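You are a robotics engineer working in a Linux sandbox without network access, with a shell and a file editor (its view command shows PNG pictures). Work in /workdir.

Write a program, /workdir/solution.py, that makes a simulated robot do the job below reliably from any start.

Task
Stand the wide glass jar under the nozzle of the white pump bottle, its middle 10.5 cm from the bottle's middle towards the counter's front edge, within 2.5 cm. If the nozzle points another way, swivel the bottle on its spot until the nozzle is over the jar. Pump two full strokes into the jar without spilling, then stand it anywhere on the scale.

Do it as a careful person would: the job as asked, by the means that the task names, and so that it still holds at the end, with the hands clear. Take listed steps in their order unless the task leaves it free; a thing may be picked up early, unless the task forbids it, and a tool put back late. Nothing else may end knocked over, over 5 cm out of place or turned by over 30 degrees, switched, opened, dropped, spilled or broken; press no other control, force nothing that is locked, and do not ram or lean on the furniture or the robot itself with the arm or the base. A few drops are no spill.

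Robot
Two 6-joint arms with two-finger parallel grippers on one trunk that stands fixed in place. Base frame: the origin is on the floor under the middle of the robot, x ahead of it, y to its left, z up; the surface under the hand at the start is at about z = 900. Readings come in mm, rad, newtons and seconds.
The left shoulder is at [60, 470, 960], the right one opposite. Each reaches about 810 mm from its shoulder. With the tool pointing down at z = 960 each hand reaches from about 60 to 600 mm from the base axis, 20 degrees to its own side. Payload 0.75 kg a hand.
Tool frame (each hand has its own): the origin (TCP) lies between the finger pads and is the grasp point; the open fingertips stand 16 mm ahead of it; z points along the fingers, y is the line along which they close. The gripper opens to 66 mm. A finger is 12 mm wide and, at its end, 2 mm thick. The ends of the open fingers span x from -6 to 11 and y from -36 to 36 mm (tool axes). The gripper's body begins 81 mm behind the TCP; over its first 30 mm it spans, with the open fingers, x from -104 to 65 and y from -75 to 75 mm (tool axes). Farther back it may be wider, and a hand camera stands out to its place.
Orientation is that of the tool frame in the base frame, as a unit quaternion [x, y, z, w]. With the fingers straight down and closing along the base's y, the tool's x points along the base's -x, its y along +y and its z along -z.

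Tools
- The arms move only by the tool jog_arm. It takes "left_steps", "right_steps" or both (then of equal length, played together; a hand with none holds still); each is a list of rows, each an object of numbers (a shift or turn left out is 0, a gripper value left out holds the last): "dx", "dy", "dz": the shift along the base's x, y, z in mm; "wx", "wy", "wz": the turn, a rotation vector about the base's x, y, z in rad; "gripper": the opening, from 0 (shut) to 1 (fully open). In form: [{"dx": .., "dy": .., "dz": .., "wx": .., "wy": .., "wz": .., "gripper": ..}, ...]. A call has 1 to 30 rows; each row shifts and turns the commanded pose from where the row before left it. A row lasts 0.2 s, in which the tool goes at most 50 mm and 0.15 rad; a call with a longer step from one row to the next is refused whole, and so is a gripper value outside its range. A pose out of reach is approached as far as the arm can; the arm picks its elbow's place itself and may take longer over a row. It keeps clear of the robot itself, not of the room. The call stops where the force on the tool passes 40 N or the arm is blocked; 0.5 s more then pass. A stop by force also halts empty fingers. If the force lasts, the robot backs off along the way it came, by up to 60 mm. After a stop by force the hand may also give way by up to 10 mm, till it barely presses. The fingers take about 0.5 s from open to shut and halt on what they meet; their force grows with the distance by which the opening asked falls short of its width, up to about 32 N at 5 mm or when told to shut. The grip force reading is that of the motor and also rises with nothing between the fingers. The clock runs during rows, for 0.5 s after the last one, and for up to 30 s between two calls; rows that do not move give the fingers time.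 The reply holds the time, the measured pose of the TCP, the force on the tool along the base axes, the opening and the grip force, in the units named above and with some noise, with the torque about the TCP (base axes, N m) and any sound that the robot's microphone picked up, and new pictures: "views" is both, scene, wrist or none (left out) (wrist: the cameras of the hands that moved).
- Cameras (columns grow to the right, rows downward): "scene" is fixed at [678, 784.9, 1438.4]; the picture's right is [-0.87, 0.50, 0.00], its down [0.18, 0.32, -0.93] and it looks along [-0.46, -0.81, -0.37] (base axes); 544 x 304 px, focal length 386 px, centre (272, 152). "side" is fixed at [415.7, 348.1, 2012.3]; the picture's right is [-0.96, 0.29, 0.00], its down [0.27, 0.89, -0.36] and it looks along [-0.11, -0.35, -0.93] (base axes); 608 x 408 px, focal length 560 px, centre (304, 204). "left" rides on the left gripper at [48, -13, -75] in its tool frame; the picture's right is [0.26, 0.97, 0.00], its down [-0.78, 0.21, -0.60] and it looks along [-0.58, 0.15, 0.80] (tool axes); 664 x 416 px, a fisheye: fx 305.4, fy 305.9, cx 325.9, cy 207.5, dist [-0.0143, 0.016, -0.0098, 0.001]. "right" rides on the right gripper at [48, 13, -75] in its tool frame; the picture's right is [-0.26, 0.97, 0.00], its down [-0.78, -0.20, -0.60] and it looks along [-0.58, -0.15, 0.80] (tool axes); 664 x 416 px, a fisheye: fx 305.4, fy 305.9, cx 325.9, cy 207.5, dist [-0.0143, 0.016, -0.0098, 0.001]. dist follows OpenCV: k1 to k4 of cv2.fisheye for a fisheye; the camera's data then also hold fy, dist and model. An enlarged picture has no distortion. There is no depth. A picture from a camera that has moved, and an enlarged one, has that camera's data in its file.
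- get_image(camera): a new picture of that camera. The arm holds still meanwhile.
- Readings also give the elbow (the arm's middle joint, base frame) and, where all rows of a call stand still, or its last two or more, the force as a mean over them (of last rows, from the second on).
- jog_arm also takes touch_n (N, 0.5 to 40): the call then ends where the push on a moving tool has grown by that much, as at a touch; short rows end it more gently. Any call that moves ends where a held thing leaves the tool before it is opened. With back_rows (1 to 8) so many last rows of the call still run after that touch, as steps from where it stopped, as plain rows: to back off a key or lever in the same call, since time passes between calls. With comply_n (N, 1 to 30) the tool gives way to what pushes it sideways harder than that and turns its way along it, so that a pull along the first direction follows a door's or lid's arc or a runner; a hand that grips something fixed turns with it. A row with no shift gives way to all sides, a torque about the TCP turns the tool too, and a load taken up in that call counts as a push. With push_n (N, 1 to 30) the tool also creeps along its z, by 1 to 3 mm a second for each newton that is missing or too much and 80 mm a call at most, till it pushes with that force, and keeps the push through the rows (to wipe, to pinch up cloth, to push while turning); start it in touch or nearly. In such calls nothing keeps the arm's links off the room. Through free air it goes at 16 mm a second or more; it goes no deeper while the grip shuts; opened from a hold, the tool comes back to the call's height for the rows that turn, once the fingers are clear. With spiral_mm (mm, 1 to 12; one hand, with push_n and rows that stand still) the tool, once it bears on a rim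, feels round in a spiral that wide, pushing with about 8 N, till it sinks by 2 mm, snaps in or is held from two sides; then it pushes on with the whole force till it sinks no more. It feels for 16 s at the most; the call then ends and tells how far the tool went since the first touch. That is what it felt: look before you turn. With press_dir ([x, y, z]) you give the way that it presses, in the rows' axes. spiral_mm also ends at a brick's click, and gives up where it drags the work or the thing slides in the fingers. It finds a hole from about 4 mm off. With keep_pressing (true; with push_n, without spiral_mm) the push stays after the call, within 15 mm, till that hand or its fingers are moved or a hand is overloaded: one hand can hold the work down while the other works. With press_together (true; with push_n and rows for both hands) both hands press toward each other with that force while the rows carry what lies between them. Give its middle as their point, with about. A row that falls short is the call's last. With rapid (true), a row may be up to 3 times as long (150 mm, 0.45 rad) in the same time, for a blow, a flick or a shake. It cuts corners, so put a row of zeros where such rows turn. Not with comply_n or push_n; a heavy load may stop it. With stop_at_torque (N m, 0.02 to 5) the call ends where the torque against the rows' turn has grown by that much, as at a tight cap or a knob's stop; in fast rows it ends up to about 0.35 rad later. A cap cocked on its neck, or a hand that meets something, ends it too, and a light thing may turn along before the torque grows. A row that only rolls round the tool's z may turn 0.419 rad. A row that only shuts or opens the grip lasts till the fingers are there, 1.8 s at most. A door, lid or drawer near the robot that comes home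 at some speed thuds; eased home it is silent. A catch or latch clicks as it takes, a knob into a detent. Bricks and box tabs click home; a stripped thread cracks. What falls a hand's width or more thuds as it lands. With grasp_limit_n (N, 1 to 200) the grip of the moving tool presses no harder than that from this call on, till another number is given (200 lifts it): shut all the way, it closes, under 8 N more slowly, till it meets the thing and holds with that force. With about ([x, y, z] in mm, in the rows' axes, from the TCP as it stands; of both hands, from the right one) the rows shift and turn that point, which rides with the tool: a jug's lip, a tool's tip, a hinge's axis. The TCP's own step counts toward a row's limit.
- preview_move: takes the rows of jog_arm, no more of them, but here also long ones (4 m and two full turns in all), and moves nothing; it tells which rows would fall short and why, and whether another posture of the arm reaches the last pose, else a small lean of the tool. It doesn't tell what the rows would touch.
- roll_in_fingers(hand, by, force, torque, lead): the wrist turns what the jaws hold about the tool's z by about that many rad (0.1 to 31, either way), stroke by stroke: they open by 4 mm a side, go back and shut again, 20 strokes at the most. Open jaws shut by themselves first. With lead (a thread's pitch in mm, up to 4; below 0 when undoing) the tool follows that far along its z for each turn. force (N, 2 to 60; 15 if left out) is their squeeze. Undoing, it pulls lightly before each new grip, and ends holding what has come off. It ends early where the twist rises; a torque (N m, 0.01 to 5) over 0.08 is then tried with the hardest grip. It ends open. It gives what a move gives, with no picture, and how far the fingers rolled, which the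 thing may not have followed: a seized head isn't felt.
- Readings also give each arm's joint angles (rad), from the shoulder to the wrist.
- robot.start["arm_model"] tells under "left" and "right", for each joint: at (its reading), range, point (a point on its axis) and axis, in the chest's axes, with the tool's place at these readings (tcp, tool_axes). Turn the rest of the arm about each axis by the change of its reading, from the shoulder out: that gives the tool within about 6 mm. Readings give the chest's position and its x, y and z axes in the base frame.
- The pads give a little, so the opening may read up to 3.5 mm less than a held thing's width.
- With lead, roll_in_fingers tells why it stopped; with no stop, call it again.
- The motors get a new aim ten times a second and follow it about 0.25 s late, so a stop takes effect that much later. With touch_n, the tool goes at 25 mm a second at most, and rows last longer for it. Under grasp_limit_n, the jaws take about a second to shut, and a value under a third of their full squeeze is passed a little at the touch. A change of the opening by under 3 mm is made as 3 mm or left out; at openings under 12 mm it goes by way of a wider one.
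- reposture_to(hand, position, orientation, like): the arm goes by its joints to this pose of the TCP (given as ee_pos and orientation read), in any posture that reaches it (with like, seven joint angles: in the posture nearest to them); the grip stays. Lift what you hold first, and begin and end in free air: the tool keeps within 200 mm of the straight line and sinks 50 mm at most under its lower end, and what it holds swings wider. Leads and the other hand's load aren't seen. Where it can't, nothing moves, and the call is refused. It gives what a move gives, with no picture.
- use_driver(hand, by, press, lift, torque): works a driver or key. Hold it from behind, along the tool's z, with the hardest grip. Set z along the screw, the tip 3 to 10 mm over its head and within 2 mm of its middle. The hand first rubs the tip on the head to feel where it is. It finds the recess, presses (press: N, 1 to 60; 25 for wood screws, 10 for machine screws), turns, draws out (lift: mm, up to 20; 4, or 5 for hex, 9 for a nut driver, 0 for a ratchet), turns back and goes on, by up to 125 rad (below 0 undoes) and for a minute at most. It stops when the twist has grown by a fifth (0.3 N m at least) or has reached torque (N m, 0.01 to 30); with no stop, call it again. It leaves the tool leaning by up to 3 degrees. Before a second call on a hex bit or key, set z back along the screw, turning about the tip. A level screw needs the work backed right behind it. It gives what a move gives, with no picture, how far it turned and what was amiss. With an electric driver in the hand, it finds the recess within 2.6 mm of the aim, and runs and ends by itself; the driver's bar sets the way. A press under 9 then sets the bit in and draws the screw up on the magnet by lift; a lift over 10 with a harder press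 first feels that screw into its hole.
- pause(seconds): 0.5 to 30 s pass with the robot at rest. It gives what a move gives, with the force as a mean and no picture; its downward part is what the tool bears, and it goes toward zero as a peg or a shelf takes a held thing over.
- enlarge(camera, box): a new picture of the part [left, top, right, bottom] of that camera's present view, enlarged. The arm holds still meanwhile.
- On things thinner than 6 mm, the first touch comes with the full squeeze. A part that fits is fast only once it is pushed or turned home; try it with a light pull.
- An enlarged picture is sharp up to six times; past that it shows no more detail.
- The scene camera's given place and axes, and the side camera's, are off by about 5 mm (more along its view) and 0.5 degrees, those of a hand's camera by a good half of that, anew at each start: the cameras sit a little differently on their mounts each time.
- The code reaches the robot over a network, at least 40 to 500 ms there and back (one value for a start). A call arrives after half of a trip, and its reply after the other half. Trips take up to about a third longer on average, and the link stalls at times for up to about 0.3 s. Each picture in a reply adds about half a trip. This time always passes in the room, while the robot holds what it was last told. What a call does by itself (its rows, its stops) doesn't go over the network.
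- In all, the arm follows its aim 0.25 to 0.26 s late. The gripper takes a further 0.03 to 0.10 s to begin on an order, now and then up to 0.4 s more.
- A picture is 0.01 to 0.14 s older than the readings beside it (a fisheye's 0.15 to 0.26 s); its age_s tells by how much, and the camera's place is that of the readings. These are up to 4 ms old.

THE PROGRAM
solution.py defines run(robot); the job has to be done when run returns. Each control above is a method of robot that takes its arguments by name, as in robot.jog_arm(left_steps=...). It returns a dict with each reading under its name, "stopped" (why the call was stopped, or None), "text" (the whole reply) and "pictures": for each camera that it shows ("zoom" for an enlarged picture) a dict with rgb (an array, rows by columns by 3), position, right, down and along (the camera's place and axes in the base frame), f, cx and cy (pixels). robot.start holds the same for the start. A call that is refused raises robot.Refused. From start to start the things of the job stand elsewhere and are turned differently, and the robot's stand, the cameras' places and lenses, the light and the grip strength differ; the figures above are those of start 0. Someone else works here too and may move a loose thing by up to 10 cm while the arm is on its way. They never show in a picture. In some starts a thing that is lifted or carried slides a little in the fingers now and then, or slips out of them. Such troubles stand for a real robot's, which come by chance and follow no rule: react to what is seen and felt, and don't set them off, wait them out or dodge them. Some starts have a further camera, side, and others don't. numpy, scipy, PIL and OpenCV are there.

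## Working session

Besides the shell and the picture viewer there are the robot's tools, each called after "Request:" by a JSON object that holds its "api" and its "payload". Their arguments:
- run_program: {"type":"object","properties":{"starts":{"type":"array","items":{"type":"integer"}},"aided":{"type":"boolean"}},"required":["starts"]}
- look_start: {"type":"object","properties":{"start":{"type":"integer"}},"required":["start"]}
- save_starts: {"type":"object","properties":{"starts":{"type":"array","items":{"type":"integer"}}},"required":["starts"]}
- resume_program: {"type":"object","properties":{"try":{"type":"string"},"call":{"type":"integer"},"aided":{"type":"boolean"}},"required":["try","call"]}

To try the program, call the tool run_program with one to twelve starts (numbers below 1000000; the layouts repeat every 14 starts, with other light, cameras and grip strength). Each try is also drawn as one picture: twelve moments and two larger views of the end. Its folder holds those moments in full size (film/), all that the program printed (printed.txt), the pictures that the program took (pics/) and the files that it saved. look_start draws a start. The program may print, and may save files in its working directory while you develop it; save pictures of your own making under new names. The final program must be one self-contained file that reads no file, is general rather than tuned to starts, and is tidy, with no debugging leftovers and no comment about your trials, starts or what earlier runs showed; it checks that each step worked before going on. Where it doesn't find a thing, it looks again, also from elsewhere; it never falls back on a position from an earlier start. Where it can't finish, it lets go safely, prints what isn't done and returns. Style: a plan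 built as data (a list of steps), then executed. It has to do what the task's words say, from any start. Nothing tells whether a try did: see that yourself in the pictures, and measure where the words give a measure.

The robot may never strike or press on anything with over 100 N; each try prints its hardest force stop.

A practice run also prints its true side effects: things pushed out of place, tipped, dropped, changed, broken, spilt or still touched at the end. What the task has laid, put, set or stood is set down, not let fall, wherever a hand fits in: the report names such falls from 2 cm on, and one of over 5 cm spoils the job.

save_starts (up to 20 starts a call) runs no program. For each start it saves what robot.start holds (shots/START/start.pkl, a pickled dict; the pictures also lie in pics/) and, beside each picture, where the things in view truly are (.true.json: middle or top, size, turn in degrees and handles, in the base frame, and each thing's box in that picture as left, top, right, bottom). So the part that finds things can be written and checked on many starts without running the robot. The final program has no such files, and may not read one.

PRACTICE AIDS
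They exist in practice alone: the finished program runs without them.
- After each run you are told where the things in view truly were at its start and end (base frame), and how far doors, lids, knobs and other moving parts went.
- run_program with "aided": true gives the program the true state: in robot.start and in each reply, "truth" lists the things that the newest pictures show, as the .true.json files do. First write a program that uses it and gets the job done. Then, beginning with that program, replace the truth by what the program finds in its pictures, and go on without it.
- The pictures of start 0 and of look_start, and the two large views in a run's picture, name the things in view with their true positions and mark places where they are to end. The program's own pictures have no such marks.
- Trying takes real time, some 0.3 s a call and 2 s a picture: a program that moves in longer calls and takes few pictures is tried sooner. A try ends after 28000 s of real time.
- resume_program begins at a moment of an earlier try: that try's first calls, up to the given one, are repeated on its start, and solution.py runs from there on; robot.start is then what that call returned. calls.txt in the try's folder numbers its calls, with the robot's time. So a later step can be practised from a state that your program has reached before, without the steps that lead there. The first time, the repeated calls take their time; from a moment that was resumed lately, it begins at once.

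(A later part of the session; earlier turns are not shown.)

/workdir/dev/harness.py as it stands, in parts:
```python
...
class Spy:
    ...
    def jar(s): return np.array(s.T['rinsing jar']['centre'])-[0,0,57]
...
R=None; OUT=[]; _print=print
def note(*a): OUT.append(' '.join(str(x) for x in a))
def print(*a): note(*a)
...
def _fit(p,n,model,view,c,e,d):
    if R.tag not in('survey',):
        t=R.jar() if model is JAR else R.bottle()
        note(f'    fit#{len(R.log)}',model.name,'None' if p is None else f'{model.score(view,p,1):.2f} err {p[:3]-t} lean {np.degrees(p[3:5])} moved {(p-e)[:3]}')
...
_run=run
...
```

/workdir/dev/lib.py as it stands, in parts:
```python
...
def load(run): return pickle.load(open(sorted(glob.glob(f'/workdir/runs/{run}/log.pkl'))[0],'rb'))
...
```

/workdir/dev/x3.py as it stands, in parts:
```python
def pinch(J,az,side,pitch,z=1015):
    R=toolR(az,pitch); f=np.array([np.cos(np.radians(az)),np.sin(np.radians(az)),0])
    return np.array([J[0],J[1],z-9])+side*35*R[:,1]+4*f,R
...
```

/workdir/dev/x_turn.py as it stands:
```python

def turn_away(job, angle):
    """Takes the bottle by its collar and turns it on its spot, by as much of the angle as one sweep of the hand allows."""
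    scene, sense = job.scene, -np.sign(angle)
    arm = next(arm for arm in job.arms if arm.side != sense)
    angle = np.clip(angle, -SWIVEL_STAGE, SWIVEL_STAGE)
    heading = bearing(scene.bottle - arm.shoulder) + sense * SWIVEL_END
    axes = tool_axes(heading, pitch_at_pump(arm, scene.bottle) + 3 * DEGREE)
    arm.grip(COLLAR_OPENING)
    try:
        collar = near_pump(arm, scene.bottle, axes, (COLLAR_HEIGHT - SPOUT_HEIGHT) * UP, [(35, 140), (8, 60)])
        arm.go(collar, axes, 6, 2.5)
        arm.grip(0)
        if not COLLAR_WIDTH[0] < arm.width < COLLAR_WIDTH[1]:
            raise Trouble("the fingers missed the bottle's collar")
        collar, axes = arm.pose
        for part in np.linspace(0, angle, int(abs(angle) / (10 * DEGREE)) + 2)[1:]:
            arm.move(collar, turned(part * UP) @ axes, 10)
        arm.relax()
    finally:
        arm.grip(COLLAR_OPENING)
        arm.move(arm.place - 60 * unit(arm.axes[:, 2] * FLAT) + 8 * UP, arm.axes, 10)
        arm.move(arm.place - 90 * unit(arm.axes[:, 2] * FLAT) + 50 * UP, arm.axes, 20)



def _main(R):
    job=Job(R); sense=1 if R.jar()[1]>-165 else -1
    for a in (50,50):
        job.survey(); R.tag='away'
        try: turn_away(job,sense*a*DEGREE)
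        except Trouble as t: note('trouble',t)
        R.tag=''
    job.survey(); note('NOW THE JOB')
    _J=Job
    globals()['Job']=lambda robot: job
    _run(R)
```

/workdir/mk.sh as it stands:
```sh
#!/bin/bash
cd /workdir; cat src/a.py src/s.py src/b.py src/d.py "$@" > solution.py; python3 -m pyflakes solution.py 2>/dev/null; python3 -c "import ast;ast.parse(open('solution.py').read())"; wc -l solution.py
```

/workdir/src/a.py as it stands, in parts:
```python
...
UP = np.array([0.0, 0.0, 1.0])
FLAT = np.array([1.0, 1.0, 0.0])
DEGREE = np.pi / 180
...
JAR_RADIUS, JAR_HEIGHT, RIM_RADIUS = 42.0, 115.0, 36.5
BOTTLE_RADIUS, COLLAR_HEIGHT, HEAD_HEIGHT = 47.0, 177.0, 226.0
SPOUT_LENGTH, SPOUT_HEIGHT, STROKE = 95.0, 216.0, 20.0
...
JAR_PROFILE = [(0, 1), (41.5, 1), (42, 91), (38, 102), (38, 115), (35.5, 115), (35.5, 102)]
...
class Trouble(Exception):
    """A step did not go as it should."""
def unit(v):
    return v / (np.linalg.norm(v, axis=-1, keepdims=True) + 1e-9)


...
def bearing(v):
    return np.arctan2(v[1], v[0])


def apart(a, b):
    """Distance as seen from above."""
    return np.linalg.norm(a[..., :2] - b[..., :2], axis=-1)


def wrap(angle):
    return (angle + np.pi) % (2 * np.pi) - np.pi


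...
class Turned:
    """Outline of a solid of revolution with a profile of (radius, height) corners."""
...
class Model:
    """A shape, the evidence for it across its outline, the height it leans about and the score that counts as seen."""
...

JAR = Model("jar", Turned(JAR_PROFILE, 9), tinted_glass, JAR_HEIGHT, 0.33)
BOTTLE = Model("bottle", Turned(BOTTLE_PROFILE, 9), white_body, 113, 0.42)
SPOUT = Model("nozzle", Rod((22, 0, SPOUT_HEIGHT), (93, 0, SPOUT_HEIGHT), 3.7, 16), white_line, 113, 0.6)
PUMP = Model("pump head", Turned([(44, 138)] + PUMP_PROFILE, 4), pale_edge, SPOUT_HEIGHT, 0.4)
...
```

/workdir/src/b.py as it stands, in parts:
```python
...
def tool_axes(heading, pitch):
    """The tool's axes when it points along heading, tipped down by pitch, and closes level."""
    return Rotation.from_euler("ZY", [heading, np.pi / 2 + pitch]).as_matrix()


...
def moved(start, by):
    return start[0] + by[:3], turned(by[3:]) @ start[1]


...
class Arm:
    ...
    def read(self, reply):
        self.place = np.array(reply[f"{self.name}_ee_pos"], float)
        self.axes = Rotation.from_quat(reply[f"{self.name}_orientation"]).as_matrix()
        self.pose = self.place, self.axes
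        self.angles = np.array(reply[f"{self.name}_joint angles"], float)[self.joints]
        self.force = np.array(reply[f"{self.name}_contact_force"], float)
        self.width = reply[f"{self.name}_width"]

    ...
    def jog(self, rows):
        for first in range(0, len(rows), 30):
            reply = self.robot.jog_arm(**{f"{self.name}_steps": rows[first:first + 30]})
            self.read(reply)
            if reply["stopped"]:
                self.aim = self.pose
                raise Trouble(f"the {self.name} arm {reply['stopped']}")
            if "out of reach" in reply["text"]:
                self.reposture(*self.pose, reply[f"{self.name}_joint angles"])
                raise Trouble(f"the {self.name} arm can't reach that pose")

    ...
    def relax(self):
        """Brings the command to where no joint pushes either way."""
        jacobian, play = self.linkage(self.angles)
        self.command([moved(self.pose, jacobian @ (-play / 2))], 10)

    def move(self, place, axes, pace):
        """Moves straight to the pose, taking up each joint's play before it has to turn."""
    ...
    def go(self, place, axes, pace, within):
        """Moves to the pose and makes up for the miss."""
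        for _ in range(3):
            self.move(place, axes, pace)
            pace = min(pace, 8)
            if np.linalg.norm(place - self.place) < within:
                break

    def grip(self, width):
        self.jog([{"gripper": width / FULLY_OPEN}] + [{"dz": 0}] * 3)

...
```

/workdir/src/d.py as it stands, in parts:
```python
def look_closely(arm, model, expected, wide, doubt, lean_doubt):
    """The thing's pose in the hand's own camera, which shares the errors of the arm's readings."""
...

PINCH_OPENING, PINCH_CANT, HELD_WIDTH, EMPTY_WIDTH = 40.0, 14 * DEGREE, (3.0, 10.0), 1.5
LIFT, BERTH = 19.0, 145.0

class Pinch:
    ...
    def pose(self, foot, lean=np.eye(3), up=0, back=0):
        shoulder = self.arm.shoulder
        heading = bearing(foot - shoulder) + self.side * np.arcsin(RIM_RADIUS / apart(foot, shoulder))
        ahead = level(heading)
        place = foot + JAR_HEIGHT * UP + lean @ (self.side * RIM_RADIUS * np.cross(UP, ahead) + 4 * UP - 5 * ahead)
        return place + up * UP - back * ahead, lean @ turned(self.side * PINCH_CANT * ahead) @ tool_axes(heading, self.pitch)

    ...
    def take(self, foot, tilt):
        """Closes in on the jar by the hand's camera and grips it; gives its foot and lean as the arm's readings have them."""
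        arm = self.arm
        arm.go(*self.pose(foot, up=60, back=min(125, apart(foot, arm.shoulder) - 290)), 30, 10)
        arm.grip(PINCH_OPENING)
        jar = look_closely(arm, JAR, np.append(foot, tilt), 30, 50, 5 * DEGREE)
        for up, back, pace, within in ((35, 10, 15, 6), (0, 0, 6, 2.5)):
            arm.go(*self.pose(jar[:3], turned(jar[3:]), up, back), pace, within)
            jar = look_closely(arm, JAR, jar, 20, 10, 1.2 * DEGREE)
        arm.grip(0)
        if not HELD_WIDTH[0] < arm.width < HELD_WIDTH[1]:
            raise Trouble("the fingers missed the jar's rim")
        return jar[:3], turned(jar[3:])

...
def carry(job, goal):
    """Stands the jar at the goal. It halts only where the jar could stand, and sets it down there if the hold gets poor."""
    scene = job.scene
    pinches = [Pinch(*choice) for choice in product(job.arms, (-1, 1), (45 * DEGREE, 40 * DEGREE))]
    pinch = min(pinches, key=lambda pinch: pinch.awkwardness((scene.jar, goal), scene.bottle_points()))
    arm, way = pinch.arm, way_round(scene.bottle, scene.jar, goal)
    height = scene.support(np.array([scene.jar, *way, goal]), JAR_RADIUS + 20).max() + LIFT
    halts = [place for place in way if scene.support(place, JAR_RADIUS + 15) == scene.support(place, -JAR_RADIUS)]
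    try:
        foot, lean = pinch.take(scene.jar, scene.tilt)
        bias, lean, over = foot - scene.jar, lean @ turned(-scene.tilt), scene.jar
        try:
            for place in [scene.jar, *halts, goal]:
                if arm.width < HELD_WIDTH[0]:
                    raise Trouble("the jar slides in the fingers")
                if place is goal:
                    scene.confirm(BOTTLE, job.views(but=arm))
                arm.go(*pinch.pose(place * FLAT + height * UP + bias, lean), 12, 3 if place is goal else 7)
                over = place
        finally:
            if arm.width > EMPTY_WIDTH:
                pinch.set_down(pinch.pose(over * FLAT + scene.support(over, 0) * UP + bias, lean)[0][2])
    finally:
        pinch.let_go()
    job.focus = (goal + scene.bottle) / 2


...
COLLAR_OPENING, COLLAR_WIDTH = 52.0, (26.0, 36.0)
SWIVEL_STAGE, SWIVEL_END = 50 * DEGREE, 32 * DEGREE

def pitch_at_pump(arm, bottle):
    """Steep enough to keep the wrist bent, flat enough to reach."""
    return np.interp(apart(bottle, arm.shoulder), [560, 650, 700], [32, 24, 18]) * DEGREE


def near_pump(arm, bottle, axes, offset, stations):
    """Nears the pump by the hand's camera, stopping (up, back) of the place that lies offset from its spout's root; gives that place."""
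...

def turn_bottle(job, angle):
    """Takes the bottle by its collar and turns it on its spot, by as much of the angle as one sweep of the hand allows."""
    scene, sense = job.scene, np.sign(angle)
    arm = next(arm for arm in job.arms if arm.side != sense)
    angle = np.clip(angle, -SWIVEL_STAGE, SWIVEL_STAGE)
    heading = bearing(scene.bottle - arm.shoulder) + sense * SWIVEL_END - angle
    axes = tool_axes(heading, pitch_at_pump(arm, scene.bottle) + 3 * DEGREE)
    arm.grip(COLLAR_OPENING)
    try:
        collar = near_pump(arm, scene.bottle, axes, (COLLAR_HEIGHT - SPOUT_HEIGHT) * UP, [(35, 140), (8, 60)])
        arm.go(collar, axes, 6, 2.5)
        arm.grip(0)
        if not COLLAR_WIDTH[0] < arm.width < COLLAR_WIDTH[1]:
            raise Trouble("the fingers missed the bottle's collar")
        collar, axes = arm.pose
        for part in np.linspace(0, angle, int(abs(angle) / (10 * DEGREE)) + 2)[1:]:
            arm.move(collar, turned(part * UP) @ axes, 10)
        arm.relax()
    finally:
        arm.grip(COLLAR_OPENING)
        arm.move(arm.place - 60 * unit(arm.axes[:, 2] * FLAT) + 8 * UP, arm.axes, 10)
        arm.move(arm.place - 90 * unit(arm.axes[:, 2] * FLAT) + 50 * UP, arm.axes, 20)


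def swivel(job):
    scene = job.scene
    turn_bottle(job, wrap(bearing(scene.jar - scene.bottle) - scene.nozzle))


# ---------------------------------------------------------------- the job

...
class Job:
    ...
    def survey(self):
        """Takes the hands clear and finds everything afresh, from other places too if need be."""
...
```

```bash
cd /workdir; python3 - <<'E'
import pickle,numpy as np,glob,re
L=pickle.load(open(f'/workdir/runs/017_start33/log.pkl','rb'))
for i in (100,285):
    t,k,x=L[i]; print(k); print([l for l in x['text'].split('\n') if 'reach' in l], x['right_width'])
# all cases
for f in sorted(glob.glob('/workdir/runs/01[0-9]_*/log.pkl')):
    L=pickle.load(open(f,'rb'))
    for i,(t,k,x) in enumerate(L):
        if 'out of reach' in x.get('text',''): print(f[14:25],i,t,[l for l in x['text'].split('\n') if 'reach' in l])
E
```

```text
{'right_steps': [{'gripper': 0.7878787878787878}, {'dz': 0}, {'dz': 0}, {'dz': 0}]}
["right hand out of reach, approached as far as the arm can: row 1 (row 1: the arm can't take that pose from this posture; short by 0.0 mm and 0.07 rad)"] 52.1
{'right_steps': [{'gripper': 0.7878787878787878}, {'dz': 0}, {'dz': 0}, {'dz': 0}]}
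["right hand out of reach, approached as far as the arm can: row 1 (row 1: the arm can't take that pose from this posture; short by 0.0 mm and 0.07 rad)"] 52.5
014_start28 57 stroke:jog_arm ["right hand out of reach, approached as far as the arm can: row 2 (row 2: the arm can't take that pose from this posture; short by 4.0 mm and 0.0 rad)"]
014_start28 58 stroke:jog_arm ["right hand out of reach, approached as far as the arm can: row 5 (row 5: the arm can't take that pose from this posture; short by 4.0 mm and 0.017 rad)"]
014_start28 59 stroke:jog_arm ['right hand out of reach, approached as far as the arm can: row 5 (row 5: joint 4, 6 at its end (1 is at the shoulder); short by 7.0 mm and 0.035 rad)']
014_start28 91 stroke:jog_arm ["right hand out of reach, approached as far as the arm can: row 4 (row 4: the arm can't take that pose from this posture; short by 5.0 mm and 0.0 rad)"]
014_start28 92 stroke:jog_arm ["right hand out of reach, approached as far as the arm can: row 1 (row 1: the arm can't take that pose from this posture; short by 3.0 mm and 0.035 rad)"]
014_start28 96 survey:jog_arm ['right hand out of reach, approached as far as the arm can: row 5 (row 5: joint 6 at its end (1 is at the shoulder); short by 7.0 mm and 0.052 rad)']
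014_start28 98 survey:jog_arm ['right hand out of reach, approached as far as the arm can: row 16 (row 16: joint 4 at its end (1 is at the shoulder); short by 6.0 mm and 0.052 rad)']
014_start28 99 survey:jog_arm ['right hand out of reach, approached as far as the arm can: row 8 (row 8: joint 4 at its end (1 is at the shoulder); short by 4.0 mm and 0.035 rad)']
014_start28 100 survey:jog_arm ['right hand out of reach, approached as far as the arm can: row 7 (row 7: joint 4 at its end (1 is at the shoulder); short by 4.0 mm and 0.035 rad)']
014_start28 101 survey:jog_arm ['right hand out of reach, approached as far as the arm can: row 6 (row 6: joint 4 at its end (1 is at the shoulder); short by 5.0 mm and 0.035 rad)']
014_start28 102 survey:jog_arm ['right hand out of reach, approached as far as the arm can: row 4 (row 4: joint 4 at its end (1 is at the shoulder); short by 5.0 mm and 0.035 rad)']
014_start28 113 :jog_arm ['right hand out of reach, approached as far as the arm can: row 15 (row 15: joint 6 at its end (1 is at the shoulder); short by 5.0 mm and 0.035 rad)']
014_start28 115 :jog_arm ['right hand out of reach, approached as far as the arm can: row 3 (row 3: joint 6 at its end (1 is at the shoulder); short by 6.0 mm and 0.017 rad)']
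014_start28 116 :jog_arm ['right hand out of reach, approached as far as the arm can: row 8 (row 8: joint 4, 6 at its end (1 is at the shoulder); short by 7.0 mm and 0.035 rad)']
014_start28 117 :jog_arm ['right hand out of reach, approached as far as the arm can: row 14 (row 14: joint 4 at its end (1 is at the shoulder); short by 6.0 mm and 0.035 rad)']
014_start28 124 survey:jog_arm ['right hand out of reach, approached as far as the arm can: row 6 (row 6: joint 4 at its end (1 is at the shoulder); short by 10.0 mm and 0.052 rad)']
014_start28 141 :jog_arm ['right hand out of reach, approached as far as the arm can: row 16 (row 16: joint 4 at its end (1 is at the shoulder); short by 4.0 mm and 0.035 rad)']
014_start28 155 survey:jog_arm ['right hand out of reach, approached as far as the arm can: row 14 (row 14: joint 4, 6 at its end (1 is at the shoulder); short by 1.0 mm and 0.052 rad)']
014_start28 156 survey:jog_arm ['right hand out of reach, approached as far as the arm can: row 1 (row 1: joint 4, 6 at its end (1 is at the shoulder); short by 12.0 mm and 0.105 rad)']
014_start28 158 survey:jog_arm ['right hand out of reach, approached as far as the arm can: row 5 (row 5: joint 4, 6 at its end (1 is at the shoulder); short by 12.0 mm and 0.035 rad)']
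014_start28 160 survey:jog_arm ['right hand out of reach, approached as far as the arm can: row 6 (row 6: joint 4, 5, 6 at its end (1 is at the shoulder); short by 4.0 mm and 0.017 rad)']
014_start28 192 take:jog_arm ['right hand out of reach, approached as far as the arm can: row 6 (row 6: joint 4, 6 at its end (1 is at the shoulder); short by 26.0 mm and 0.07 rad)']
014_start28 193 take:jog_arm ['right hand out of reach, approached as far as the arm can: row 6 (row 6: joint 4 at its end (1 is at the shoulder); short by 7.0 mm and 0.035 rad)']
014_start28 194 take:jog_arm ['right hand out of reach, approached as far as the arm can: row 16 (row 16: joint 6 at its end (1 is at the shoulder); short by 8.0 mm and 0.017 rad)']
014_start28 204 survey:jog_arm ['right hand out of reach, approached as far as the arm can: row 7 (row 7: joint 5 at its end (1 is at the shoulder); short by 16.0 mm and 0.105 rad)']
014_start28 212 take:jog_arm ['right hand out of reach, approached as far as the arm can: row 2 (row 2: joint 4 at its end (1 is at the shoulder); short by 23.0 mm and 0.087 rad)']
014_start28 213 take:jog_arm ['right hand out of reach, approached as far as the arm can: row 5 (row 5: joint 5 at its end (1 is at the shoulder); short by 5.0 mm and 0.017 rad)']
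014_start28 214 take:jog_arm ['right hand out of reach, approached as far as the arm can: row 13 (row 13: joint 4 at its end (1 is at the shoulder); short by 6.0 mm and 0.035 rad)']
014_start28 220 take:jog_arm ['right hand out of reach, approached as far as the arm can: row 16 (row 16: joint 4, 6 at its end (1 is at the shoulder); short by 3.0 mm and 0.07 rad)']
014_start28 221 take:jog_arm ['right hand out of reach, approached as far as the arm can: row 11 (row 11: joint 6 at its end (1 is at the shoulder); short by 6.0 mm and 0.052 rad)']
014_start28 225 letgo:jog_arm ['right hand out of reach, approached as far as the arm can: row 12 (row 12: joint 6 at its end (1 is at the shoulder); short by 7.0 mm and 0.052 rad)']
014_start28 226 letgo:jog_arm ['right hand out of reach, approached as far as the arm can: row 3 (row 3: joint 6 at its end (1 is at the shoulder); short by 8.0 mm and 0.052 rad)']
014_start28 228 letgo:jog_arm ['right hand out of reach, approached as far as the arm can: row 12 (row 12: joint 6 at its end (1 is at the shoulder); short by 7.0 mm and 0.052 rad)']
014_start28 230 letgo:jog_arm ['right hand out of reach, approached as far as the arm can: row 6 (row 6: joint 6 at its end (1 is at the shoulder); short by 12.0 mm and 0.07 rad)']
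014_start28 232 survey:jog_arm ['right hand out of reach, approached as far as the arm can: row 11 (row 11: joint 4 at its end (1 is at the shoulder); short by 5.0 mm and 0.052 rad)']
014_start28 234 survey:jog_arm ['right hand out of reach, approached as far as the arm can: row 10 (row 10: joint 4 at its end (1 is at the shoulder); short by 4.0 mm and 0.052 rad)']
014_start28 241 take:jog_arm ['right hand out of reach, approached as far as the arm can: row 3 (row 3: joint 4 at its end (1 is at the shoulder); short by 9.0 mm and 0.052 rad)']
014_start28 249 take:jog_arm ['right hand out of reach, approached as far as the arm can: row 15 (row 15: joint 4, 6 at its end (1 is at the shoulder); short by 4.0 mm and 0.052 rad)']
014_start28 250 take:jog_arm ['right hand out of reach, approached as far as the arm can: row 7 (row 7: joint 4, 6 at its end (1 is at the shoulder); short by 5.0 mm and 0.035 rad)']
014_start28 254 take:jog_arm ['right hand out of reach, approached as far as the arm can: row 14 (row 14: joint 6 at its end (1 is at the shoulder); short by 4.0 mm and 0.017 rad)']
014_start28 255 take:jog_arm ['right hand out of reach, approached as far as the arm can: row 7 (row 7: joint 6 at its end (1 is at the shoulder); short by 3.0 mm and 0.017 rad)']
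014_start28 256 take:jog_arm ['right hand out of reach, approached as far as the arm can: row 13 (row 13: joint 6 at its end (1 is at the shoulder); short by 6.0 mm and 0.052 rad)']
014_start28 257 take:jog_arm ['right hand out of reach, approached as far as the arm can: row 21 (row 21: joint 6 at its end (1 is at the shoulder); short by 4.0 mm and 0.017 rad)']
014_start28 261 letgo:jog_arm ['right hand out of reach, approached as far as the arm can: row 17 (row 17: joint 6 at its end (1 is at the shoulder); short by 7.0 mm and 0.052 rad)']
014_start28 262 letgo:jog_arm ['right hand out of reach, approached as far as the arm can: row 3 (row 3: joint 6 at its end (1 is at the shoulder); short by 9.0 mm and 0.052 rad)']
014_start28 265 letgo:jog_arm ['right hand out of reach, approached as far as the arm can: row 5 (row 5: joint 6 at its end (1 is at the shoulder); short by 18.0 mm and 0.017 rad)']
014_start28 266 survey:jog_arm ['right hand out of reach, approached as far as the arm can: row 7 (row 7: joint 6 at its end (1 is at the shoulder); short by 35.0 mm and 0.087 rad)']
014_start28 267 survey:jog_arm ['right hand out of reach, approached as far as the arm can: row 7 (row 7: joint 4, 6 at its end (1 is at the shoulder); short by 7.0 mm and 0.035 rad)']
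014_start28 273 take:jog_arm ['right hand out of reach, approached as far as the arm can: row 2 (row 2: joint 4 at its end (1 is at the shoulder); short by 18.0 mm and 0.052 rad)']
014_start28 274 take:jog_arm ['right hand out of reach, approached as far as the arm can: row 13 (row 13: joint 6 at its end (1 is at the shoulder); short by 8.0 mm and 0.017 rad)']
014_start28 275 take:jog_arm ['right hand out of reach, approached as far as the arm can: row 2 (row 2: joint 6 at its end (1 is at the shoulder); short by 9.0 mm and 0.017 rad)']
014_start28 276 take:jog_arm ['right hand out of reach, approached as far as the arm can: row 14 (row 14: the arm is stretched; short by 7.0 mm and 0.017 rad)']
014_start28 277 take:jog_arm ['right hand out of reach, approached as far as the arm can: row 13 (row 13: joint 6 at its end (1 is at the shoulder); short by 3.0 mm and 0.017 rad)']
014_start28 281 letgo:jog_arm ['right hand out of reach, approached as far as the arm can: row 8 (row 8: the arm is stretched; short by 9.0 mm and 0.017 rad)']
014_start28 282 letgo:jog_arm ['right hand out of reach, approached as far as the arm can: row 1 (row 1: the arm is stretched; short by 8.0 mm and 0.017 rad)']
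014_start28 286 survey:jog_arm ['right hand out of reach, approached as far as the arm can: row 5 (row 5: joint 6 at its end (1 is at the shoulder); short by 20.0 mm and 0.087 rad)']
014_start28 287 survey:jog_arm ['right hand out of reach, approached as far as the arm can: row 5 (row 5: joint 6 at its end (1 is at the shoulder); short by 7.0 mm and 0.017 rad)']
014_start28 288 survey:jog_arm ['right hand out of reach, approached as far as the arm can: row 14 (row 14: joint 4, 5, 6 at its end (1 is at the shoulder); short by 4.0 mm and 0.035 rad)']
014_start28 294 take:jog_arm ['right hand out of reach, approached as far as the arm can: row 2 (row 2: joint 4 at its end (1 is at the shoulder); short by 18.0 mm and 0.052 rad)']
014_start28 295 take:jog_arm ['right hand out of reach, approached as far as the arm can: row 14 (row 14: joint 5 at its end (1 is at the shoulder); short by 7.0 mm and 0.017 rad)']
014_start28 296 take:jog_arm ['right hand out of reach, approached as far as the arm can: row 6 (row 6: joint 6 at its end (1 is at the shoulder); short by 8.0 mm and 0.017 rad)']
014_start28 297 take:jog_arm ['right hand out of reach, approached as far as the arm can: row 9 (row 9: joint 5 at its end (1 is at the shoulder); short by 18.0 mm and 0.035 rad)']
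014_start28 298 take:jog_arm ['right hand out of reach, approached as far as the arm can: row 1 (row 1: the arm is stretched; short by 9.0 mm and 0.017 rad)']
014_start28 299 take:jog_arm ['right hand out of reach, approached as far as the arm can: row 8 (row 8: joint 6 at its end (1 is at the shoulder); short by 6.0 mm and 0.035 rad)']
014_start28 302 take:jog_arm ['right hand out of reach, approached as far as the arm can: row 5 (row 5: the arm is stretched; short by 15.0 mm and 0.035 rad)']
014_start28 303 take:jog_arm ['right hand out of reach, approached as far as the arm can: row 1 (row 1: the arm is stretched; short by 11.0 mm and 0.017 rad)']
014_start28 304 take:jog_arm ['right hand out of reach, approached as far as the arm can: row 1 (row 1: the arm is stretched; short by 13.0 mm and 0.0 rad)']
014_start28 305 take:jog_arm ['right hand out of reach, approached as far as the arm can: row 1 (row 1: the arm is stretched; short by 12.0 mm and 0.0 rad)']
014_start28 306 take:jog_arm ['right hand out of reach, approached as far as the arm can: row 1 (row 1: the arm is stretched; short by 13.0 mm and 0.0 rad)']
014_start28 307 take:jog_arm ['right hand out of reach, approached as far as the arm can: row 1 (row 1: the arm is stretched; short by 12.0 mm and 0.0 rad)']
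014_start28 308 take:jog_arm ['right hand out of reach, approached as far as the arm can: row 1 (row 1: the arm is stretched; short by 13.0 mm and 0.0 rad)']
014_start28 309 take:jog_arm ['right hand out of reach, approached as far as the arm can: row 1 (row 1: the arm is stretched; short by 12.0 mm and 0.0 rad)']
014_start28 310 take:jog_arm ['right hand out of reach, approached as far as the arm can: row 12 (row 12: joint 6 at its end (1 is at the shoulder); short by 9.0 mm and 0.017 rad)']
014_start28 311 take:jog_arm ['right hand out of reach, approached as far as the arm can: row 22 (row 22: joint 4 at its end (1 is at the shoulder); short by 7.0 mm and 0.035 rad)']
014_start28 312 take:jog_arm ['right hand out of reach, approached as far as the arm can: row 2 (row 2: joint 4 at its end (1 is at the shoulder); short by 7.0 mm and 0.035 rad)']
014_start28 314 take:jog_arm ['right hand out of reach, approached as far as the arm can: row 22 (row 22: joint 4, 6 at its end (1 is at the shoulder); short by 1.0 mm and 0.052 rad)']
014_start28 315 take:jog_arm ['right hand out of reach, approached as far as the arm can: row 3 (row 3: joint 4, 6 at its end (1 is at the shoulder); short by 4.0 mm and 0.052 rad)']
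014_start28 316 take:jog_arm ['right hand out of reach, approached as far as the arm can: row 13 (row 13: joint 6 at its end (1 is at the shoulder); short by 4.0 mm and 0.017 rad)']
014_start28 318 take:jog_arm ['right hand out of reach, approached as far as the arm can: row 6 (row 6: joint 6 at its end (1 is at the shoulder); short by 5.0 mm and 0.052 rad)']
014_start28 319 take:jog_arm ['right hand out of reach, approached as far as the arm can: row 30 (row 30: joint 4, 6 at its end (1 is at the shoulder); short by 7.0 mm and 0.035 rad)']
014_start28 325 :jog_arm ['right hand out of reach, approached as far as the arm can: row 3 (row 3: joint 4, 6 at its end (1 is at the shoulder); short by 3.0 mm and 0.052 rad)']
014_start28 326 :jog_arm ['right hand out of reach, approached as far as the arm can: row 5 (row 5: joint 6 at its end (1 is at the shoulder); short by 6.0 mm and 0.052 rad)']
014_start28 327 :jog_arm ['right hand out of reach, approached as far as the arm can: row 5 (row 5: joint 6 at its end (1 is at the shoulder); short by 4.0 mm and 0.052 rad)']
014_start28 336 survey:jog_arm ['right hand out of reach, approached as far as the arm can: row 5 (row 5: joint 4, 6 at its end (1 is at the shoulder); short by 35.0 mm and 0.07 rad)']
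014_start28 337 survey:jog_arm ['right hand out of reach, approached as far as the arm can: row 12 (row 12: joint 4, 6 at its end (1 is at the shoulder); short by 8.0 mm and 0.035 rad)']
014_start28 338 survey:jog_arm ['right hand out of reach, approached as far as the arm can: row 9 (row 9: joint 4 at its end (1 is at the shoulder); short by 8.0 mm and 0.017 rad)']
014_start28 344 take:jog_arm ['right hand out of reach, approached as far as the arm can: row 4 (row 4: joint 4 at its end (1 is at the shoulder); short by 9.0 mm and 0.035 rad)']
014_start28 345 take:jog_arm ['right hand out of reach, approached as far as the arm can: row 15 (row 15: joint 6 at its end (1 is at the shoulder); short by 6.0 mm and 0.035 rad)']
014_start28 347 take:jog_arm ['right hand out of reach, approached as far as the arm can: row 1 (row 1: joint 6 at its end (1 is at the shoulder); short by 4.0 mm and 0.035 rad)']
014_start28 351 take:jog_arm ['right hand out of reach, approached as far as the arm can: row 8 (row 8: joint 6 at its end (1 is at the shoulder); short by 6.0 mm and 0.052 rad)']
014_start28 352 take:jog_arm ['right hand out of reach, approached as far as the arm can: row 19 (row 19: joint 6 at its end (1 is at the shoulder); short by 4.0 mm and 0.052 rad)']
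014_start28 355 take:jog_arm ['right hand out of reach, approached as far as the arm can: row 24 (row 24: joint 4, 6 at its end (1 is at the shoulder); short by 4.0 mm and 0.052 rad)']
014_start28 356 take:jog_arm ['right hand out of reach, approached as far as the arm can: row 3 (row 3: joint 4, 6 at its end (1 is at the shoulder); short by 4.0 mm and 0.07 rad)']
014_start28 359 letgo:jog_arm ['right hand out of reach, approached as far as the arm can: row 8 (row 8: joint 4 at its end (1 is at the shoulder); short by 11.0 mm and 0.017 rad)']
014_start28 360 letgo:jog_arm ['right hand out of reach, approached as far as the arm can: row 14 (row 14: joint 4, 6 at its end (1 is at the shoulder); short by 8.0 mm and 0.035 rad)']
014_start28 363 survey:jog_arm ['right hand out of reach, approached as far as the arm can: row 2 (row 2: joint 4, 6 at its end (1 is at the shoulder); short by 27.0 mm and 0.087 rad)']
014_start28 364 survey:jog_arm ['right hand out of reach, approached as far as the arm can: row 19 (row 19: joint 4, 6 at its end (1 is at the shoulder); short by 8.0 mm and 0.035 rad)']
014_start28 367 survey:jog_arm ['right hand out of reach, approached as far as the arm can: row 9 (row 9: joint 4 at its end (1 is at the shoulder); short by 7.0 mm and 0.052 rad)']
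014_start28 377 letgo:jog_arm ['right hand out of reach, approached as far as the arm can: row 3 (row 3: joint 5 at its end (1 is at the shoulder); short by 12.0 mm and 0.0 rad)']
014_start28 378 survey:jog_arm ['right hand out of reach, approached as far as the arm can: row 8 (row 8: joint 4, 6 at its end (1 is at the shoulder); short by 12.0 mm and 0.052 rad)']
014_start28 379 survey:jog_arm ['right hand out of reach, approached as far as the arm can: row 4 (row 4: joint 4, 6 at its end (1 is at the shoulder); short by 8.0 mm and 0.035 rad)']
017_start33 100 turn:jog_arm ["right hand out of reach, approached as far as the arm can: row 1 (row 1: the arm can't take that pose from this posture; short by 0.0 mm and 0.07 rad)"]
017_start33 285 turn:jog_arm ["right hand out of reach, approached as far as the arm can: row 1 (row 1: the arm can't take that pose from this posture; short by 0.0 mm and 0.07 rad)"]
```

```bash
cd /workdir; python3 - <<'E'
import re
def sub(f,a,b):
    s=open(f).read(); assert s.count(a)==1,(f,a,s.count(a)); open(f,'w').write(s.replace(a,b))
sub('src/a.py','''JAR = Model("jar", Turned(JAR_PROFILE, 9), tinted_glass, JAR_HEIGHT, 0.33)
''','''JAR = Model("jar", Turned(JAR_PROFILE, 9), tinted_glass, JAR_HEIGHT, 0.33)
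JAR_NEARBY = Model("jar", JAR.shape, tinted_glass, JAR_HEIGHT, 0.3)
''')
sub('src/d.py','jar = look_closely(arm, JAR, jar, 20','jar = look_closely(arm, JAR_NEARBY, jar, 20')
sub('src/d.py','40.0, 14 * DEGREE, (3.0, 10.0), 1.5\nLIFT, BERTH = 19.0, 145.0','40.0, 13 * DEGREE, (3.0, 10.0), 1.5\nLIFT, HANG_AHEAD, BERTH = 19.0, 5.0, 145.0')
sub('src/d.py','arm.go(*pinch.pose(place * FLAT + height * UP + bias, lean), 12, 3 if place is goal else 7)','arm.go(*pinch.pose(place * FLAT + height * UP + bias, lean, back=HANG_AHEAD), 12, 3 if place is goal else 7)')
sub('src/b.py','''            if "out of reach" in reply["text"]:''','''            if "out of reach" in reply["text"] and "gripper" not in rows[0]:''')
s=open('src/d.py').read()
a=s.index('def turn_bottle'); b=s.index('# ---------------------------------------------------------------- the job')
s=s[:a]+'''def turn_bottle(job, angle, shift):
    """Takes the bottle by its collar, and turns and shifts it in one sweep of the hand."""
    scene, sense = job.scene, np.sign(angle)
    arm = next(arm for arm in job.arms if arm.side != sense)
    heading = bearing(scene.bottle - arm.shoulder) + sense * SWEEP_END - angle
    axes = tool_axes(heading, pitch_at_pump(arm, scene.bottle) + 3 * DEGREE)
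    arm.grip(COLLAR_OPENING)
    try:
        collar = near_pump(arm, scene.bottle, axes, (COLLAR_HEIGHT - SPOUT_HEIGHT) * UP, [(35, 140), (8, 60)])
        arm.go(collar, axes, 6, 2.5)
        arm.grip(0)
        if not COLLAR_WIDTH[0] < arm.width < COLLAR_WIDTH[1]:
            raise Trouble("the fingers missed the bottle's collar")
        start = arm.pose
        for share in np.linspace(0, 1, int(abs(angle) / (10 * DEGREE)) + 2)[1:]:
            arm.move(*moved(start, share * np.r_[shift, angle * UP]), 10)
        arm.relax()
    finally:
        arm.grip(COLLAR_OPENING)
        arm.move(arm.place - 60 * unit(arm.axes[:, 2] * FLAT) + 8 * UP, arm.axes, 10)
        arm.move(arm.place - 90 * unit(arm.axes[:, 2] * FLAT) + 50 * UP, arm.axes, 20)


def swivel(job):
    """Turns the nozzle toward the jar sweep by sweep; each also brings the bottle back onto its spot."""
    spot = job.scene.bottle
    for _ in range(4):
        angle = wrap(bearing(job.scene.jar - spot) - job.scene.nozzle)
        sweeps = np.ceil(abs(angle) / WIDEST_SWEEP)
        turn_bottle(job, angle / sweeps, spot - job.scene.bottle)
        if sweeps == 1 or not job.survey() or apart(job.scene.bottle, spot) > 30:
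            break


'''+s[b:]
s=s.replace('SWIVEL_STAGE, SWIVEL_END = 50 * DEGREE, 32 * DEGREE','WIDEST_SWEEP, SWEEP_END = 50 * DEGREE, 28 * DEGREE')
open('src/d.py','w').write(s)
sub('dev/harness.py','t=R.jar() if model is JAR else','t=R.jar() if model.name=="jar" else')
E
cat > dev/mkturn.py <<'E'
import sys
d=open('/workdir/src/d.py').read()
f=d[d.index("def turn_bottle"):d.index("def swivel")]
f=f.replace("def turn_bottle","def turn_away").replace("np.sign(angle)","-np.sign(angle)").replace("sense * SWEEP_END - angle","sense * SWEEP_END")
open('/workdir/dev/x_turn.py','w').write("\n\n"+f+f'''
def _main(R):
    job=Job(R); sense=1 if int(R.jar()[1])%2 else -1
    job.survey(); spot=job.scene.bottle
    for a in {sys.argv[1]}:
        R.tag='away'
        try: turn_away(job,sense*a*DEGREE,spot-job.scene.bottle)
        except Trouble as t: note('trouble',t)
        R.tag=''; job.survey()
    note('NOW THE JOB')
    globals()['Job']=lambda robot: job
    _run(R)
''')
E
cat > dev/x_noside.py <<'E'


_init=Job.__init__
def _noside(job,robot):
    _init(job,robot); job.fixed_cameras=['scene']
Job.__init__=_noside
E
./mk.sh dev/harness.py dev/x_noside.py
```

```text
930 solution.py
```

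Request:
{"api": "run_program", "payload": {"starts": [38,39,40,41,42,43], "aided": true}}

```text
start 38: the program ran to its end; ended at 159 s after 116 calls; force stops 0; side effects: none; picture: runs/020_start38/film.png
truly, at the start (base frame, mm): rinsing jar middle [341.0, -110.0, 957.0], turned -174.0 degrees; supply counter top [490.0, 50.0, 900.0], turned -90.0 degrees; pouring medium pump middle [500.0, 45.0, 1114.0], slid to -0.0 (shut 0.0, open 20.0); kitchen scale pan top [368.0, 250.0, 918.0], turned -90.0 degrees; lid middle [418.0, 501.0, 1041.0], turned -98.0 degrees; lid middle [409.0, 406.0, 1041.0], turned -67.0 degrees; large paint bottle middle [418.0, 501.0, 974.0], turned -98.0 degrees; large paint bottle middle [409.0, 406.0, 974.0], turned -67.0 degrees; lid middle [440.0, 626.0, 1041.0], turned -93.0 degrees; large paint bottle middle [440.0, 626.0, 974.0], turned -93.0 degrees; kitchen scale middle [350.0, 250.0, 909.0], turned -90.0 degrees; painting rag middle [531.0, -511.0, 901.0], its own corners [[360.0, -369.0, 902.0], [389.0, -671.0, 902.0], [692.0, -647.0, 901.0], [663.0, -346.0, 901.0]], 100% lying open; kitchen scale tare button middle [264.0, 195.0, 919.0], slid to -0.0 (shut 0.0, open 2.0); art brush middle [635.0, -269.0, 1026.0], turned -72.0 degrees; art brush middle [645.0, -262.0, 1026.0], turned -40.0 degrees; top supply chest drawer middle [475.0, -403.0, 779.0], slid to 0.0 (shut 0.0, open 475.0)
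truly, at the end (base frame, mm): rinsing jar middle [374.0, 251.0, 975.0], turned -160.0 degrees; supply counter top [490.0, 50.0, 900.0], turned -90.0 degrees; pouring medium pump middle [500.0, 45.0, 1115.0], slid to -0.0 (shut 0.0, open 20.0); kitchen scale pan top [368.0, 250.0, 918.0], turned -90.0 degrees; lid middle [409.0, 406.0, 1041.0], turned -67.0 degrees; kitchen scale tare button middle [264.0, 195.0, 919.0], slid to -0.0 (shut 0.0, open 2.0); kitchen scale middle [350.0, 250.0, 909.0], turned -90.0 degrees; large paint bottle middle [409.0, 406.0, 974.0], turned -67.0 degrees; lid middle [418.0, 501.0, 1041.0], turned -98.0 degrees; pouring medium bottle middle [517.0, 45.0, 991.0], turned -90.0 degrees; large paint bottle middle [418.0, 501.0, 974.0], turned -98.0 degrees
truly, parts that move: pouring medium pump slides from 0 (shut) to 20 (open) mm: -0 at the start, -0 to 20 on the way, -0 at the end; kitchen scale tare button slides from 0 (shut) to 2 (open) mm: -0 at the start, -0 to -0 on the way, -0 at the end; top supply chest drawer slides from 0 (shut) to 475 (open) mm: 0 at the start, 0 to 0 on the way, 0 at the end
The job is done.

start 39: the program ran to its end; ended at 193 s after 143 calls; force stops 0; side effects: none; picture: runs/020_start39/film.png
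truly, at the start (base frame, mm): rinsing jar middle [360.0, -103.0, 957.0], turned -90.0 degrees; supply counter top [540.0, 50.0, 900.0], turned -90.0 degrees; pouring medium pump middle [576.0, 31.0, 1114.0], slid to -0.0 (shut 0.0, open 20.0); kitchen scale pan top [418.0, 267.0, 918.0], turned -90.0 degrees; lid middle [459.0, 423.0, 1041.0], turned -67.0 degrees; lid middle [468.0, 518.0, 1041.0], turned -98.0 degrees; large paint bottle middle [459.0, 423.0, 974.0], turned -67.0 degrees; large paint bottle middle [468.0, 518.0, 974.0], turned -98.0 degrees; lid middle [490.0, 643.0, 1041.0], turned -94.0 degrees; large paint bottle middle [490.0, 643.0, 974.0], turned -94.0 degrees; kitchen scale middle [400.0, 267.0, 909.0], turned -90.0 degrees; kitchen scale tare button middle [314.0, 212.0, 919.0], slid to -0.0 (shut 0.0, open 2.0); painting rag middle [581.0, -511.0, 901.0], its own corners [[410.0, -369.0, 902.0], [439.0, -671.0, 902.0], [742.0, -647.0, 901.0], [713.0, -346.0, 901.0]], 100% lying open; art brush middle [685.0, -269.0, 1026.0], turned -72.0 degrees
truly, at the end (base frame, mm): rinsing jar middle [424.0, 266.0, 975.0], turned -81.0 degrees; supply counter top [540.0, 50.0, 900.0], turned -90.0 degrees; pouring medium pump middle [576.0, 31.0, 1115.0], slid to -0.0 (shut 0.0, open 20.0); kitchen scale pan top [418.0, 267.0, 918.0], turned -90.0 degrees; lid middle [459.0, 423.0, 1041.0], turned -67.0 degrees; kitchen scale tare button middle [314.0, 212.0, 919.0], slid to -0.0 (shut 0.0, open 2.0); lid middle [468.0, 518.0, 1041.0], turned -98.0 degrees; large paint bottle middle [459.0, 423.0, 974.0], turned -67.0 degrees; kitchen scale middle [400.0, 267.0, 909.0], turned -90.0 degrees; large paint bottle middle [468.0, 518.0, 974.0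], turned -98.0 degrees
truly, parts that move: pouring medium pump slides from 0 (shut) to 20 (open) mm: -0 at the start, -0 to 20 on the way, -0 at the end; kitchen scale tare button slides from 0 (shut) to 2 (open) mm: -0 at the start, -0 to -0 on the way, -0 at the end
The job is done.

start 40: the program ran to its end; ended at 171 s after 112 calls; force stops 0; side effects: none; picture: runs/020_start40/film.png
truly, at the start (base frame, mm): rinsing jar middle [310.0, -170.0, 957.0], turned -90.0 degrees; supply counter top [490.0, 0.0, 900.0], turned -90.0 degrees; pouring medium pump middle [513.0, 14.0, 1114.0], slid to -0.0 (shut 0.0, open 20.0); kitchen scale pan top [368.0, 200.0, 918.0], turned -90.0 degrees; lid middle [418.0, 451.0, 1041.0], turned -98.0 degrees; lid middle [409.0, 356.0, 1041.0], turned -67.0 degrees; lid middle [440.0, 576.0, 1041.0], turned -93.0 degrees; large paint bottle middle [418.0, 451.0, 974.0], turned -98.0 degrees; large paint bottle middle [409.0, 356.0, 974.0], turned -67.0 degrees; large paint bottle middle [440.0, 576.0, 974.0], turned -93.0 degrees; painting rag middle [531.0, -561.0, 901.0], its own corners [[360.0, -419.0, 902.0], [389.0, -721.0, 902.0], [692.0, -697.0, 901.0], [663.0, -396.0, 901.0]], 100% lying open; kitchen scale middle [350.0, 200.0, 909.0], turned -90.0 degrees; art brush middle [635.0, -319.0, 1026.0], turned -72.0 degrees; art brush middle [645.0, -312.0, 1026.0], turned -40.0 degrees; kitchen scale tare button middle [264.0, 145.0, 919.0], slid to -0.0 (shut 0.0, open 2.0); art brush middle [643.0, -285.0, 1024.0], turned 5.0 degrees
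truly, at the end (base frame, mm): rinsing jar middle [366.0, 201.0, 975.0], turned -85.0 degrees; supply counter top [490.0, 0.0, 900.0], turned -90.0 degrees; pouring medium pump middle [512.0, 14.0, 1115.0], slid to -0.0 (shut 0.0, open 20.0); kitchen scale pan top [368.0, 200.0, 918.0], turned -90.0 degrees; lid middle [409.0, 356.0, 1041.0], turned -67.0 degrees; lid middle [418.0, 451.0, 1041.0], turned -98.0 degrees; large paint bottle middle [409.0, 356.0, 974.0], turned -67.0 degrees; large paint bottle middle [418.0, 451.0, 974.0], turned -98.0 degrees; kitchen scale tare button middle [264.0, 145.0, 919.0], slid to -0.0 (shut 0.0, open 2.0); kitchen scale middle [350.0, 200.0, 909.0], turned -90.0 degrees; lid middle [440.0, 576.0, 1041.0], turned -93.0 degrees; pouring medium bottle middle [530.0, 14.0, 991.0], turned -90.0 degrees
truly, parts that move: pouring medium pump slides from 0 (shut) to 20 (open) mm: -0 at the start, -0 to 20 on the way, -0 at the end; kitchen scale tare button slides from 0 (shut) to 2 (open) mm: -0 at the start, -0 to -0 on the way, -0 at the end
The job is done.

start 41: the program ran to its end; ended at 175 s after 114 calls; force stops 0; side effects: none; picture: runs/020_start41/film.png
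truly, at the start (base frame, mm): rinsing jar middle [322.0, -170.0, 957.0], turned -90.0 degrees; supply counter top [490.0, 0.0, 900.0], turned -90.0 degrees; pouring medium pump middle [505.0, 15.0, 1114.0], slid to -0.0 (shut 0.0, open 20.0); kitchen scale pan top [380.0, 200.0, 918.0], turned -90.0 degrees; lid middle [430.0, 451.0, 1041.0], turned -98.0 degrees; lid middle [421.0, 356.0, 1041.0], turned -67.0 degrees; lid middle [452.0, 576.0, 1041.0], turned -94.0 degrees; large paint bottle middle [430.0, 451.0, 974.0], turned -98.0 degrees; large paint bottle middle [421.0, 356.0, 974.0], turned -67.0 degrees; large paint bottle middle [452.0, 576.0, 974.0], turned -94.0 degrees; painting rag middle [531.0, -561.0, 901.0], its own corners [[360.0, -419.0, 902.0], [389.0, -721.0, 902.0], [692.0, -697.0, 901.0], [663.0, -396.0, 901.0]], 100% lying open; kitchen scale middle [362.0, 200.0, 909.0], turned -90.0 degrees; art brush middle [635.0, -319.0, 1026.0], turned -72.0 degrees; art brush middle [645.0, -312.0, 1026.0], turned -40.0 degrees; kitchen scale tare button middle [276.0, 145.0, 919.0], slid to -0.0 (shut 0.0, open 2.0); art brush middle [643.0, -285.0, 1024.0], turned 5.0 degrees
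truly, at the end (base frame, mm): rinsing jar middle [367.0, 207.0, 975.0], turned -73.0 degrees; supply counter top [490.0, 0.0, 900.0], turned -90.0 degrees; pouring medium pump middle [505.0, 15.0, 1115.0], slid to -0.0 (shut 0.0, open 20.0); kitchen scale pan top [380.0, 200.0, 918.0], turned -90.0 degrees; lid middle [421.0, 356.0, 1041.0], turned -67.0 degrees; lid middle [430.0, 451.0, 1041.0], turned -98.0 degrees; large paint bottle middle [421.0, 356.0, 974.0], turned -67.0 degrees; kitchen scale tare button middle [276.0, 145.0, 919.0], slid to -0.0 (shut 0.0, open 2.0); large paint bottle middle [430.0, 451.0, 974.0], turned -98.0 degrees; kitchen scale middle [362.0, 200.0, 909.0], turned -90.0 degrees; lid middle [452.0, 576.0, 1041.0], turned -94.0 degrees; pouring medium bottle middle [522.0, 15.0, 991.0], turned -90.0 degrees
truly, parts that move: pouring medium pump slides from 0 (shut) to 20 (open) mm: -0 at the start, -0 to 20 on the way, -0 at the end; kitchen scale tare button slides from 0 (shut) to 2 (open) mm: -0 at the start, -0 to -0 on the way, -0 at the end; top supply chest drawer slides from 0 (shut) to 475 (open) mm: 0 at the start, 0 to 0 on the way, 0 at the end
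The job is done.

start 42: the program ran to its end; ended at 252 s after 168 calls; force stops 0; side effects: none; picture: runs/020_start42/film.png
truly, at the start (base frame, mm): rinsing jar middle [291.0, -170.0, 957.0], turned -90.0 degrees; supply counter top [490.0, 0.0, 900.0], turned -90.0 degrees; pouring medium pump middle [503.0, -13.0, 1114.0], slid to -0.0 (shut 0.0, open 20.0); kitchen scale pan top [349.0, 200.0, 918.0], turned -90.0 degrees; lid middle [400.0, 451.0, 1041.0], turned -98.0 degrees; lid middle [390.0, 356.0, 1041.0], turned -67.0 degrees; lid middle [421.0, 576.0, 1041.0], turned -94.0 degrees; large paint bottle middle [400.0, 451.0, 974.0], turned -98.0 degrees; large paint bottle middle [390.0, 356.0, 974.0], turned -67.0 degrees; large paint bottle middle [421.0, 576.0, 974.0], turned -94.0 degrees; painting rag middle [531.0, -561.0, 901.0], its own corners [[360.0, -419.0, 902.0], [389.0, -721.0, 902.0], [692.0, -697.0, 901.0], [663.0, -396.0, 901.0]], 100% lying open; kitchen scale middle [331.0, 200.0, 909.0], turned -90.0 degrees; art brush middle [635.0, -319.0, 1026.0], turned -72.0 degrees; art brush middle [645.0, -312.0, 1026.0], turned -40.0 degrees; kitchen scale tare button middle [245.0, 145.0, 919.0], slid to -0.0 (shut 0.0, open 2.0); art brush middle [643.0, -285.0, 1024.0], turned 5.0 degrees
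truly, at the end (base frame, mm): rinsing jar middle [355.0, 195.0, 975.0], turned -75.0 degrees; supply counter top [490.0, 0.0, 900.0], turned -90.0 degrees; pouring medium pump middle [503.0, -13.0, 1115.0], slid to -0.0 (shut 0.0, open 20.0); kitchen scale pan top [349.0, 200.0, 918.0], turned -90.0 degrees; lid middle [390.0, 356.0, 1041.0], turned -67.0 degrees; lid middle [400.0, 451.0, 1041.0], turned -98.0 degrees; large paint bottle middle [390.0, 356.0, 974.0], turned -67.0 degrees; kitchen scale tare button middle [245.0, 145.0, 919.0], slid to -0.0 (shut 0.0, open 2.0); kitchen scale middle [331.0, 200.0, 909.0], turned -90.0 degrees; large paint bottle middle [400.0, 451.0, 974.0], turned -98.0 degrees; pouring medium bottle middle [520.0, -13.0, 991.0], turned -89.0 degrees; lid middle [421.0, 576.0, 1041.0], turned -94.0 degrees
truly, parts that move: pouring medium pump slides from 0 (shut) to 20 (open) mm: -0 at the start, -0 to 20 on the way, -0 at the end; kitchen scale tare button slides from 0 (shut) to 2 (open) mm: -0 at the start, -0 to -0 on the way, -0 at the end
The job is done.

start 43: the program ran to its end; ended at 175 s after 117 calls; force stops 0; side effects: none; picture: runs/020_start43/film.png
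truly, at the start (base frame, mm): rinsing jar middle [310.0, -151.0, 957.0], turned -90.0 degrees; supply counter top [490.0, 0.0, 900.0], turned -90.0 degrees; pouring medium pump middle [502.0, 25.0, 1114.0], slid to -0.0 (shut 0.0, open 20.0); kitchen scale pan top [368.0, 219.0, 918.0], turned -90.0 degrees; lid middle [418.0, 470.0, 1041.0], turned -98.0 degrees; lid middle [409.0, 375.0, 1041.0], turned -67.0 degrees; lid middle [440.0, 595.0, 1041.0], turned -94.0 degrees; large paint bottle middle [418.0, 470.0, 974.0], turned -98.0 degrees; large paint bottle middle [409.0, 375.0, 974.0], turned -67.0 degrees; large paint bottle middle [440.0, 595.0, 974.0], turned -94.0 degrees; kitchen scale middle [350.0, 219.0, 909.0], turned -90.0 degrees; painting rag middle [531.0, -561.0, 901.0], its own corners [[360.0, -419.0, 902.0], [389.0, -721.0, 902.0], [692.0, -697.0, 901.0], [663.0, -396.0, 901.0]], 100% lying open; art brush middle [635.0, -319.0, 1026.0], turned -72.0 degrees; kitchen scale tare button middle [264.0, 164.0, 919.0], slid to -0.0 (shut 0.0, open 2.0); art brush middle [645.0, -312.0, 1026.0], turned -40.0 degrees; art brush middle [643.0, -285.0, 1024.0], turned 5.0 degrees
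truly, at the end (base frame, mm): rinsing jar middle [358.0, 221.0, 975.0], turned -74.0 degrees; supply counter top [490.0, 0.0, 900.0], turned -90.0 degrees; pouring medium pump middle [502.0, 25.0, 1115.0], slid to -0.0 (shut 0.0, open 20.0); kitchen scale pan top [368.0, 219.0, 918.0], turned -90.0 degrees; lid middle [409.0, 375.0, 1041.0], turned -67.0 degrees; lid middle [418.0, 470.0, 1041.0], turned -98.0 degrees; large paint bottle middle [409.0, 375.0, 974.0], turned -67.0 degrees; kitchen scale tare button middle [264.0, 164.0, 919.0], slid to -0.0 (shut 0.0, open 2.0); kitchen scale middle [350.0, 219.0, 909.0], turned -90.0 degrees; large paint bottle middle [418.0, 470.0, 974.0], turned -98.0 degrees; lid middle [440.0, 595.0, 1041.0], turned -94.0 degrees; pouring medium bottle middle [519.0, 25.0, 991.0], turned -90.0 degrees
truly, parts that move: pouring medium pump slides from 0 (shut) to 20 (open) mm: -0 at the start, -0 to 20 on the way, -0 at the end; kitchen scale tare button slides from 0 (shut) to 2 (open) mm: -0 at the start, -0 to -0 on the way, -0 at the end; top supply chest drawer slides from 0 (shut) to 475 (open) mm: 0 at the start, 0 to 0 on the way, 0 at the end
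The job is done.
```

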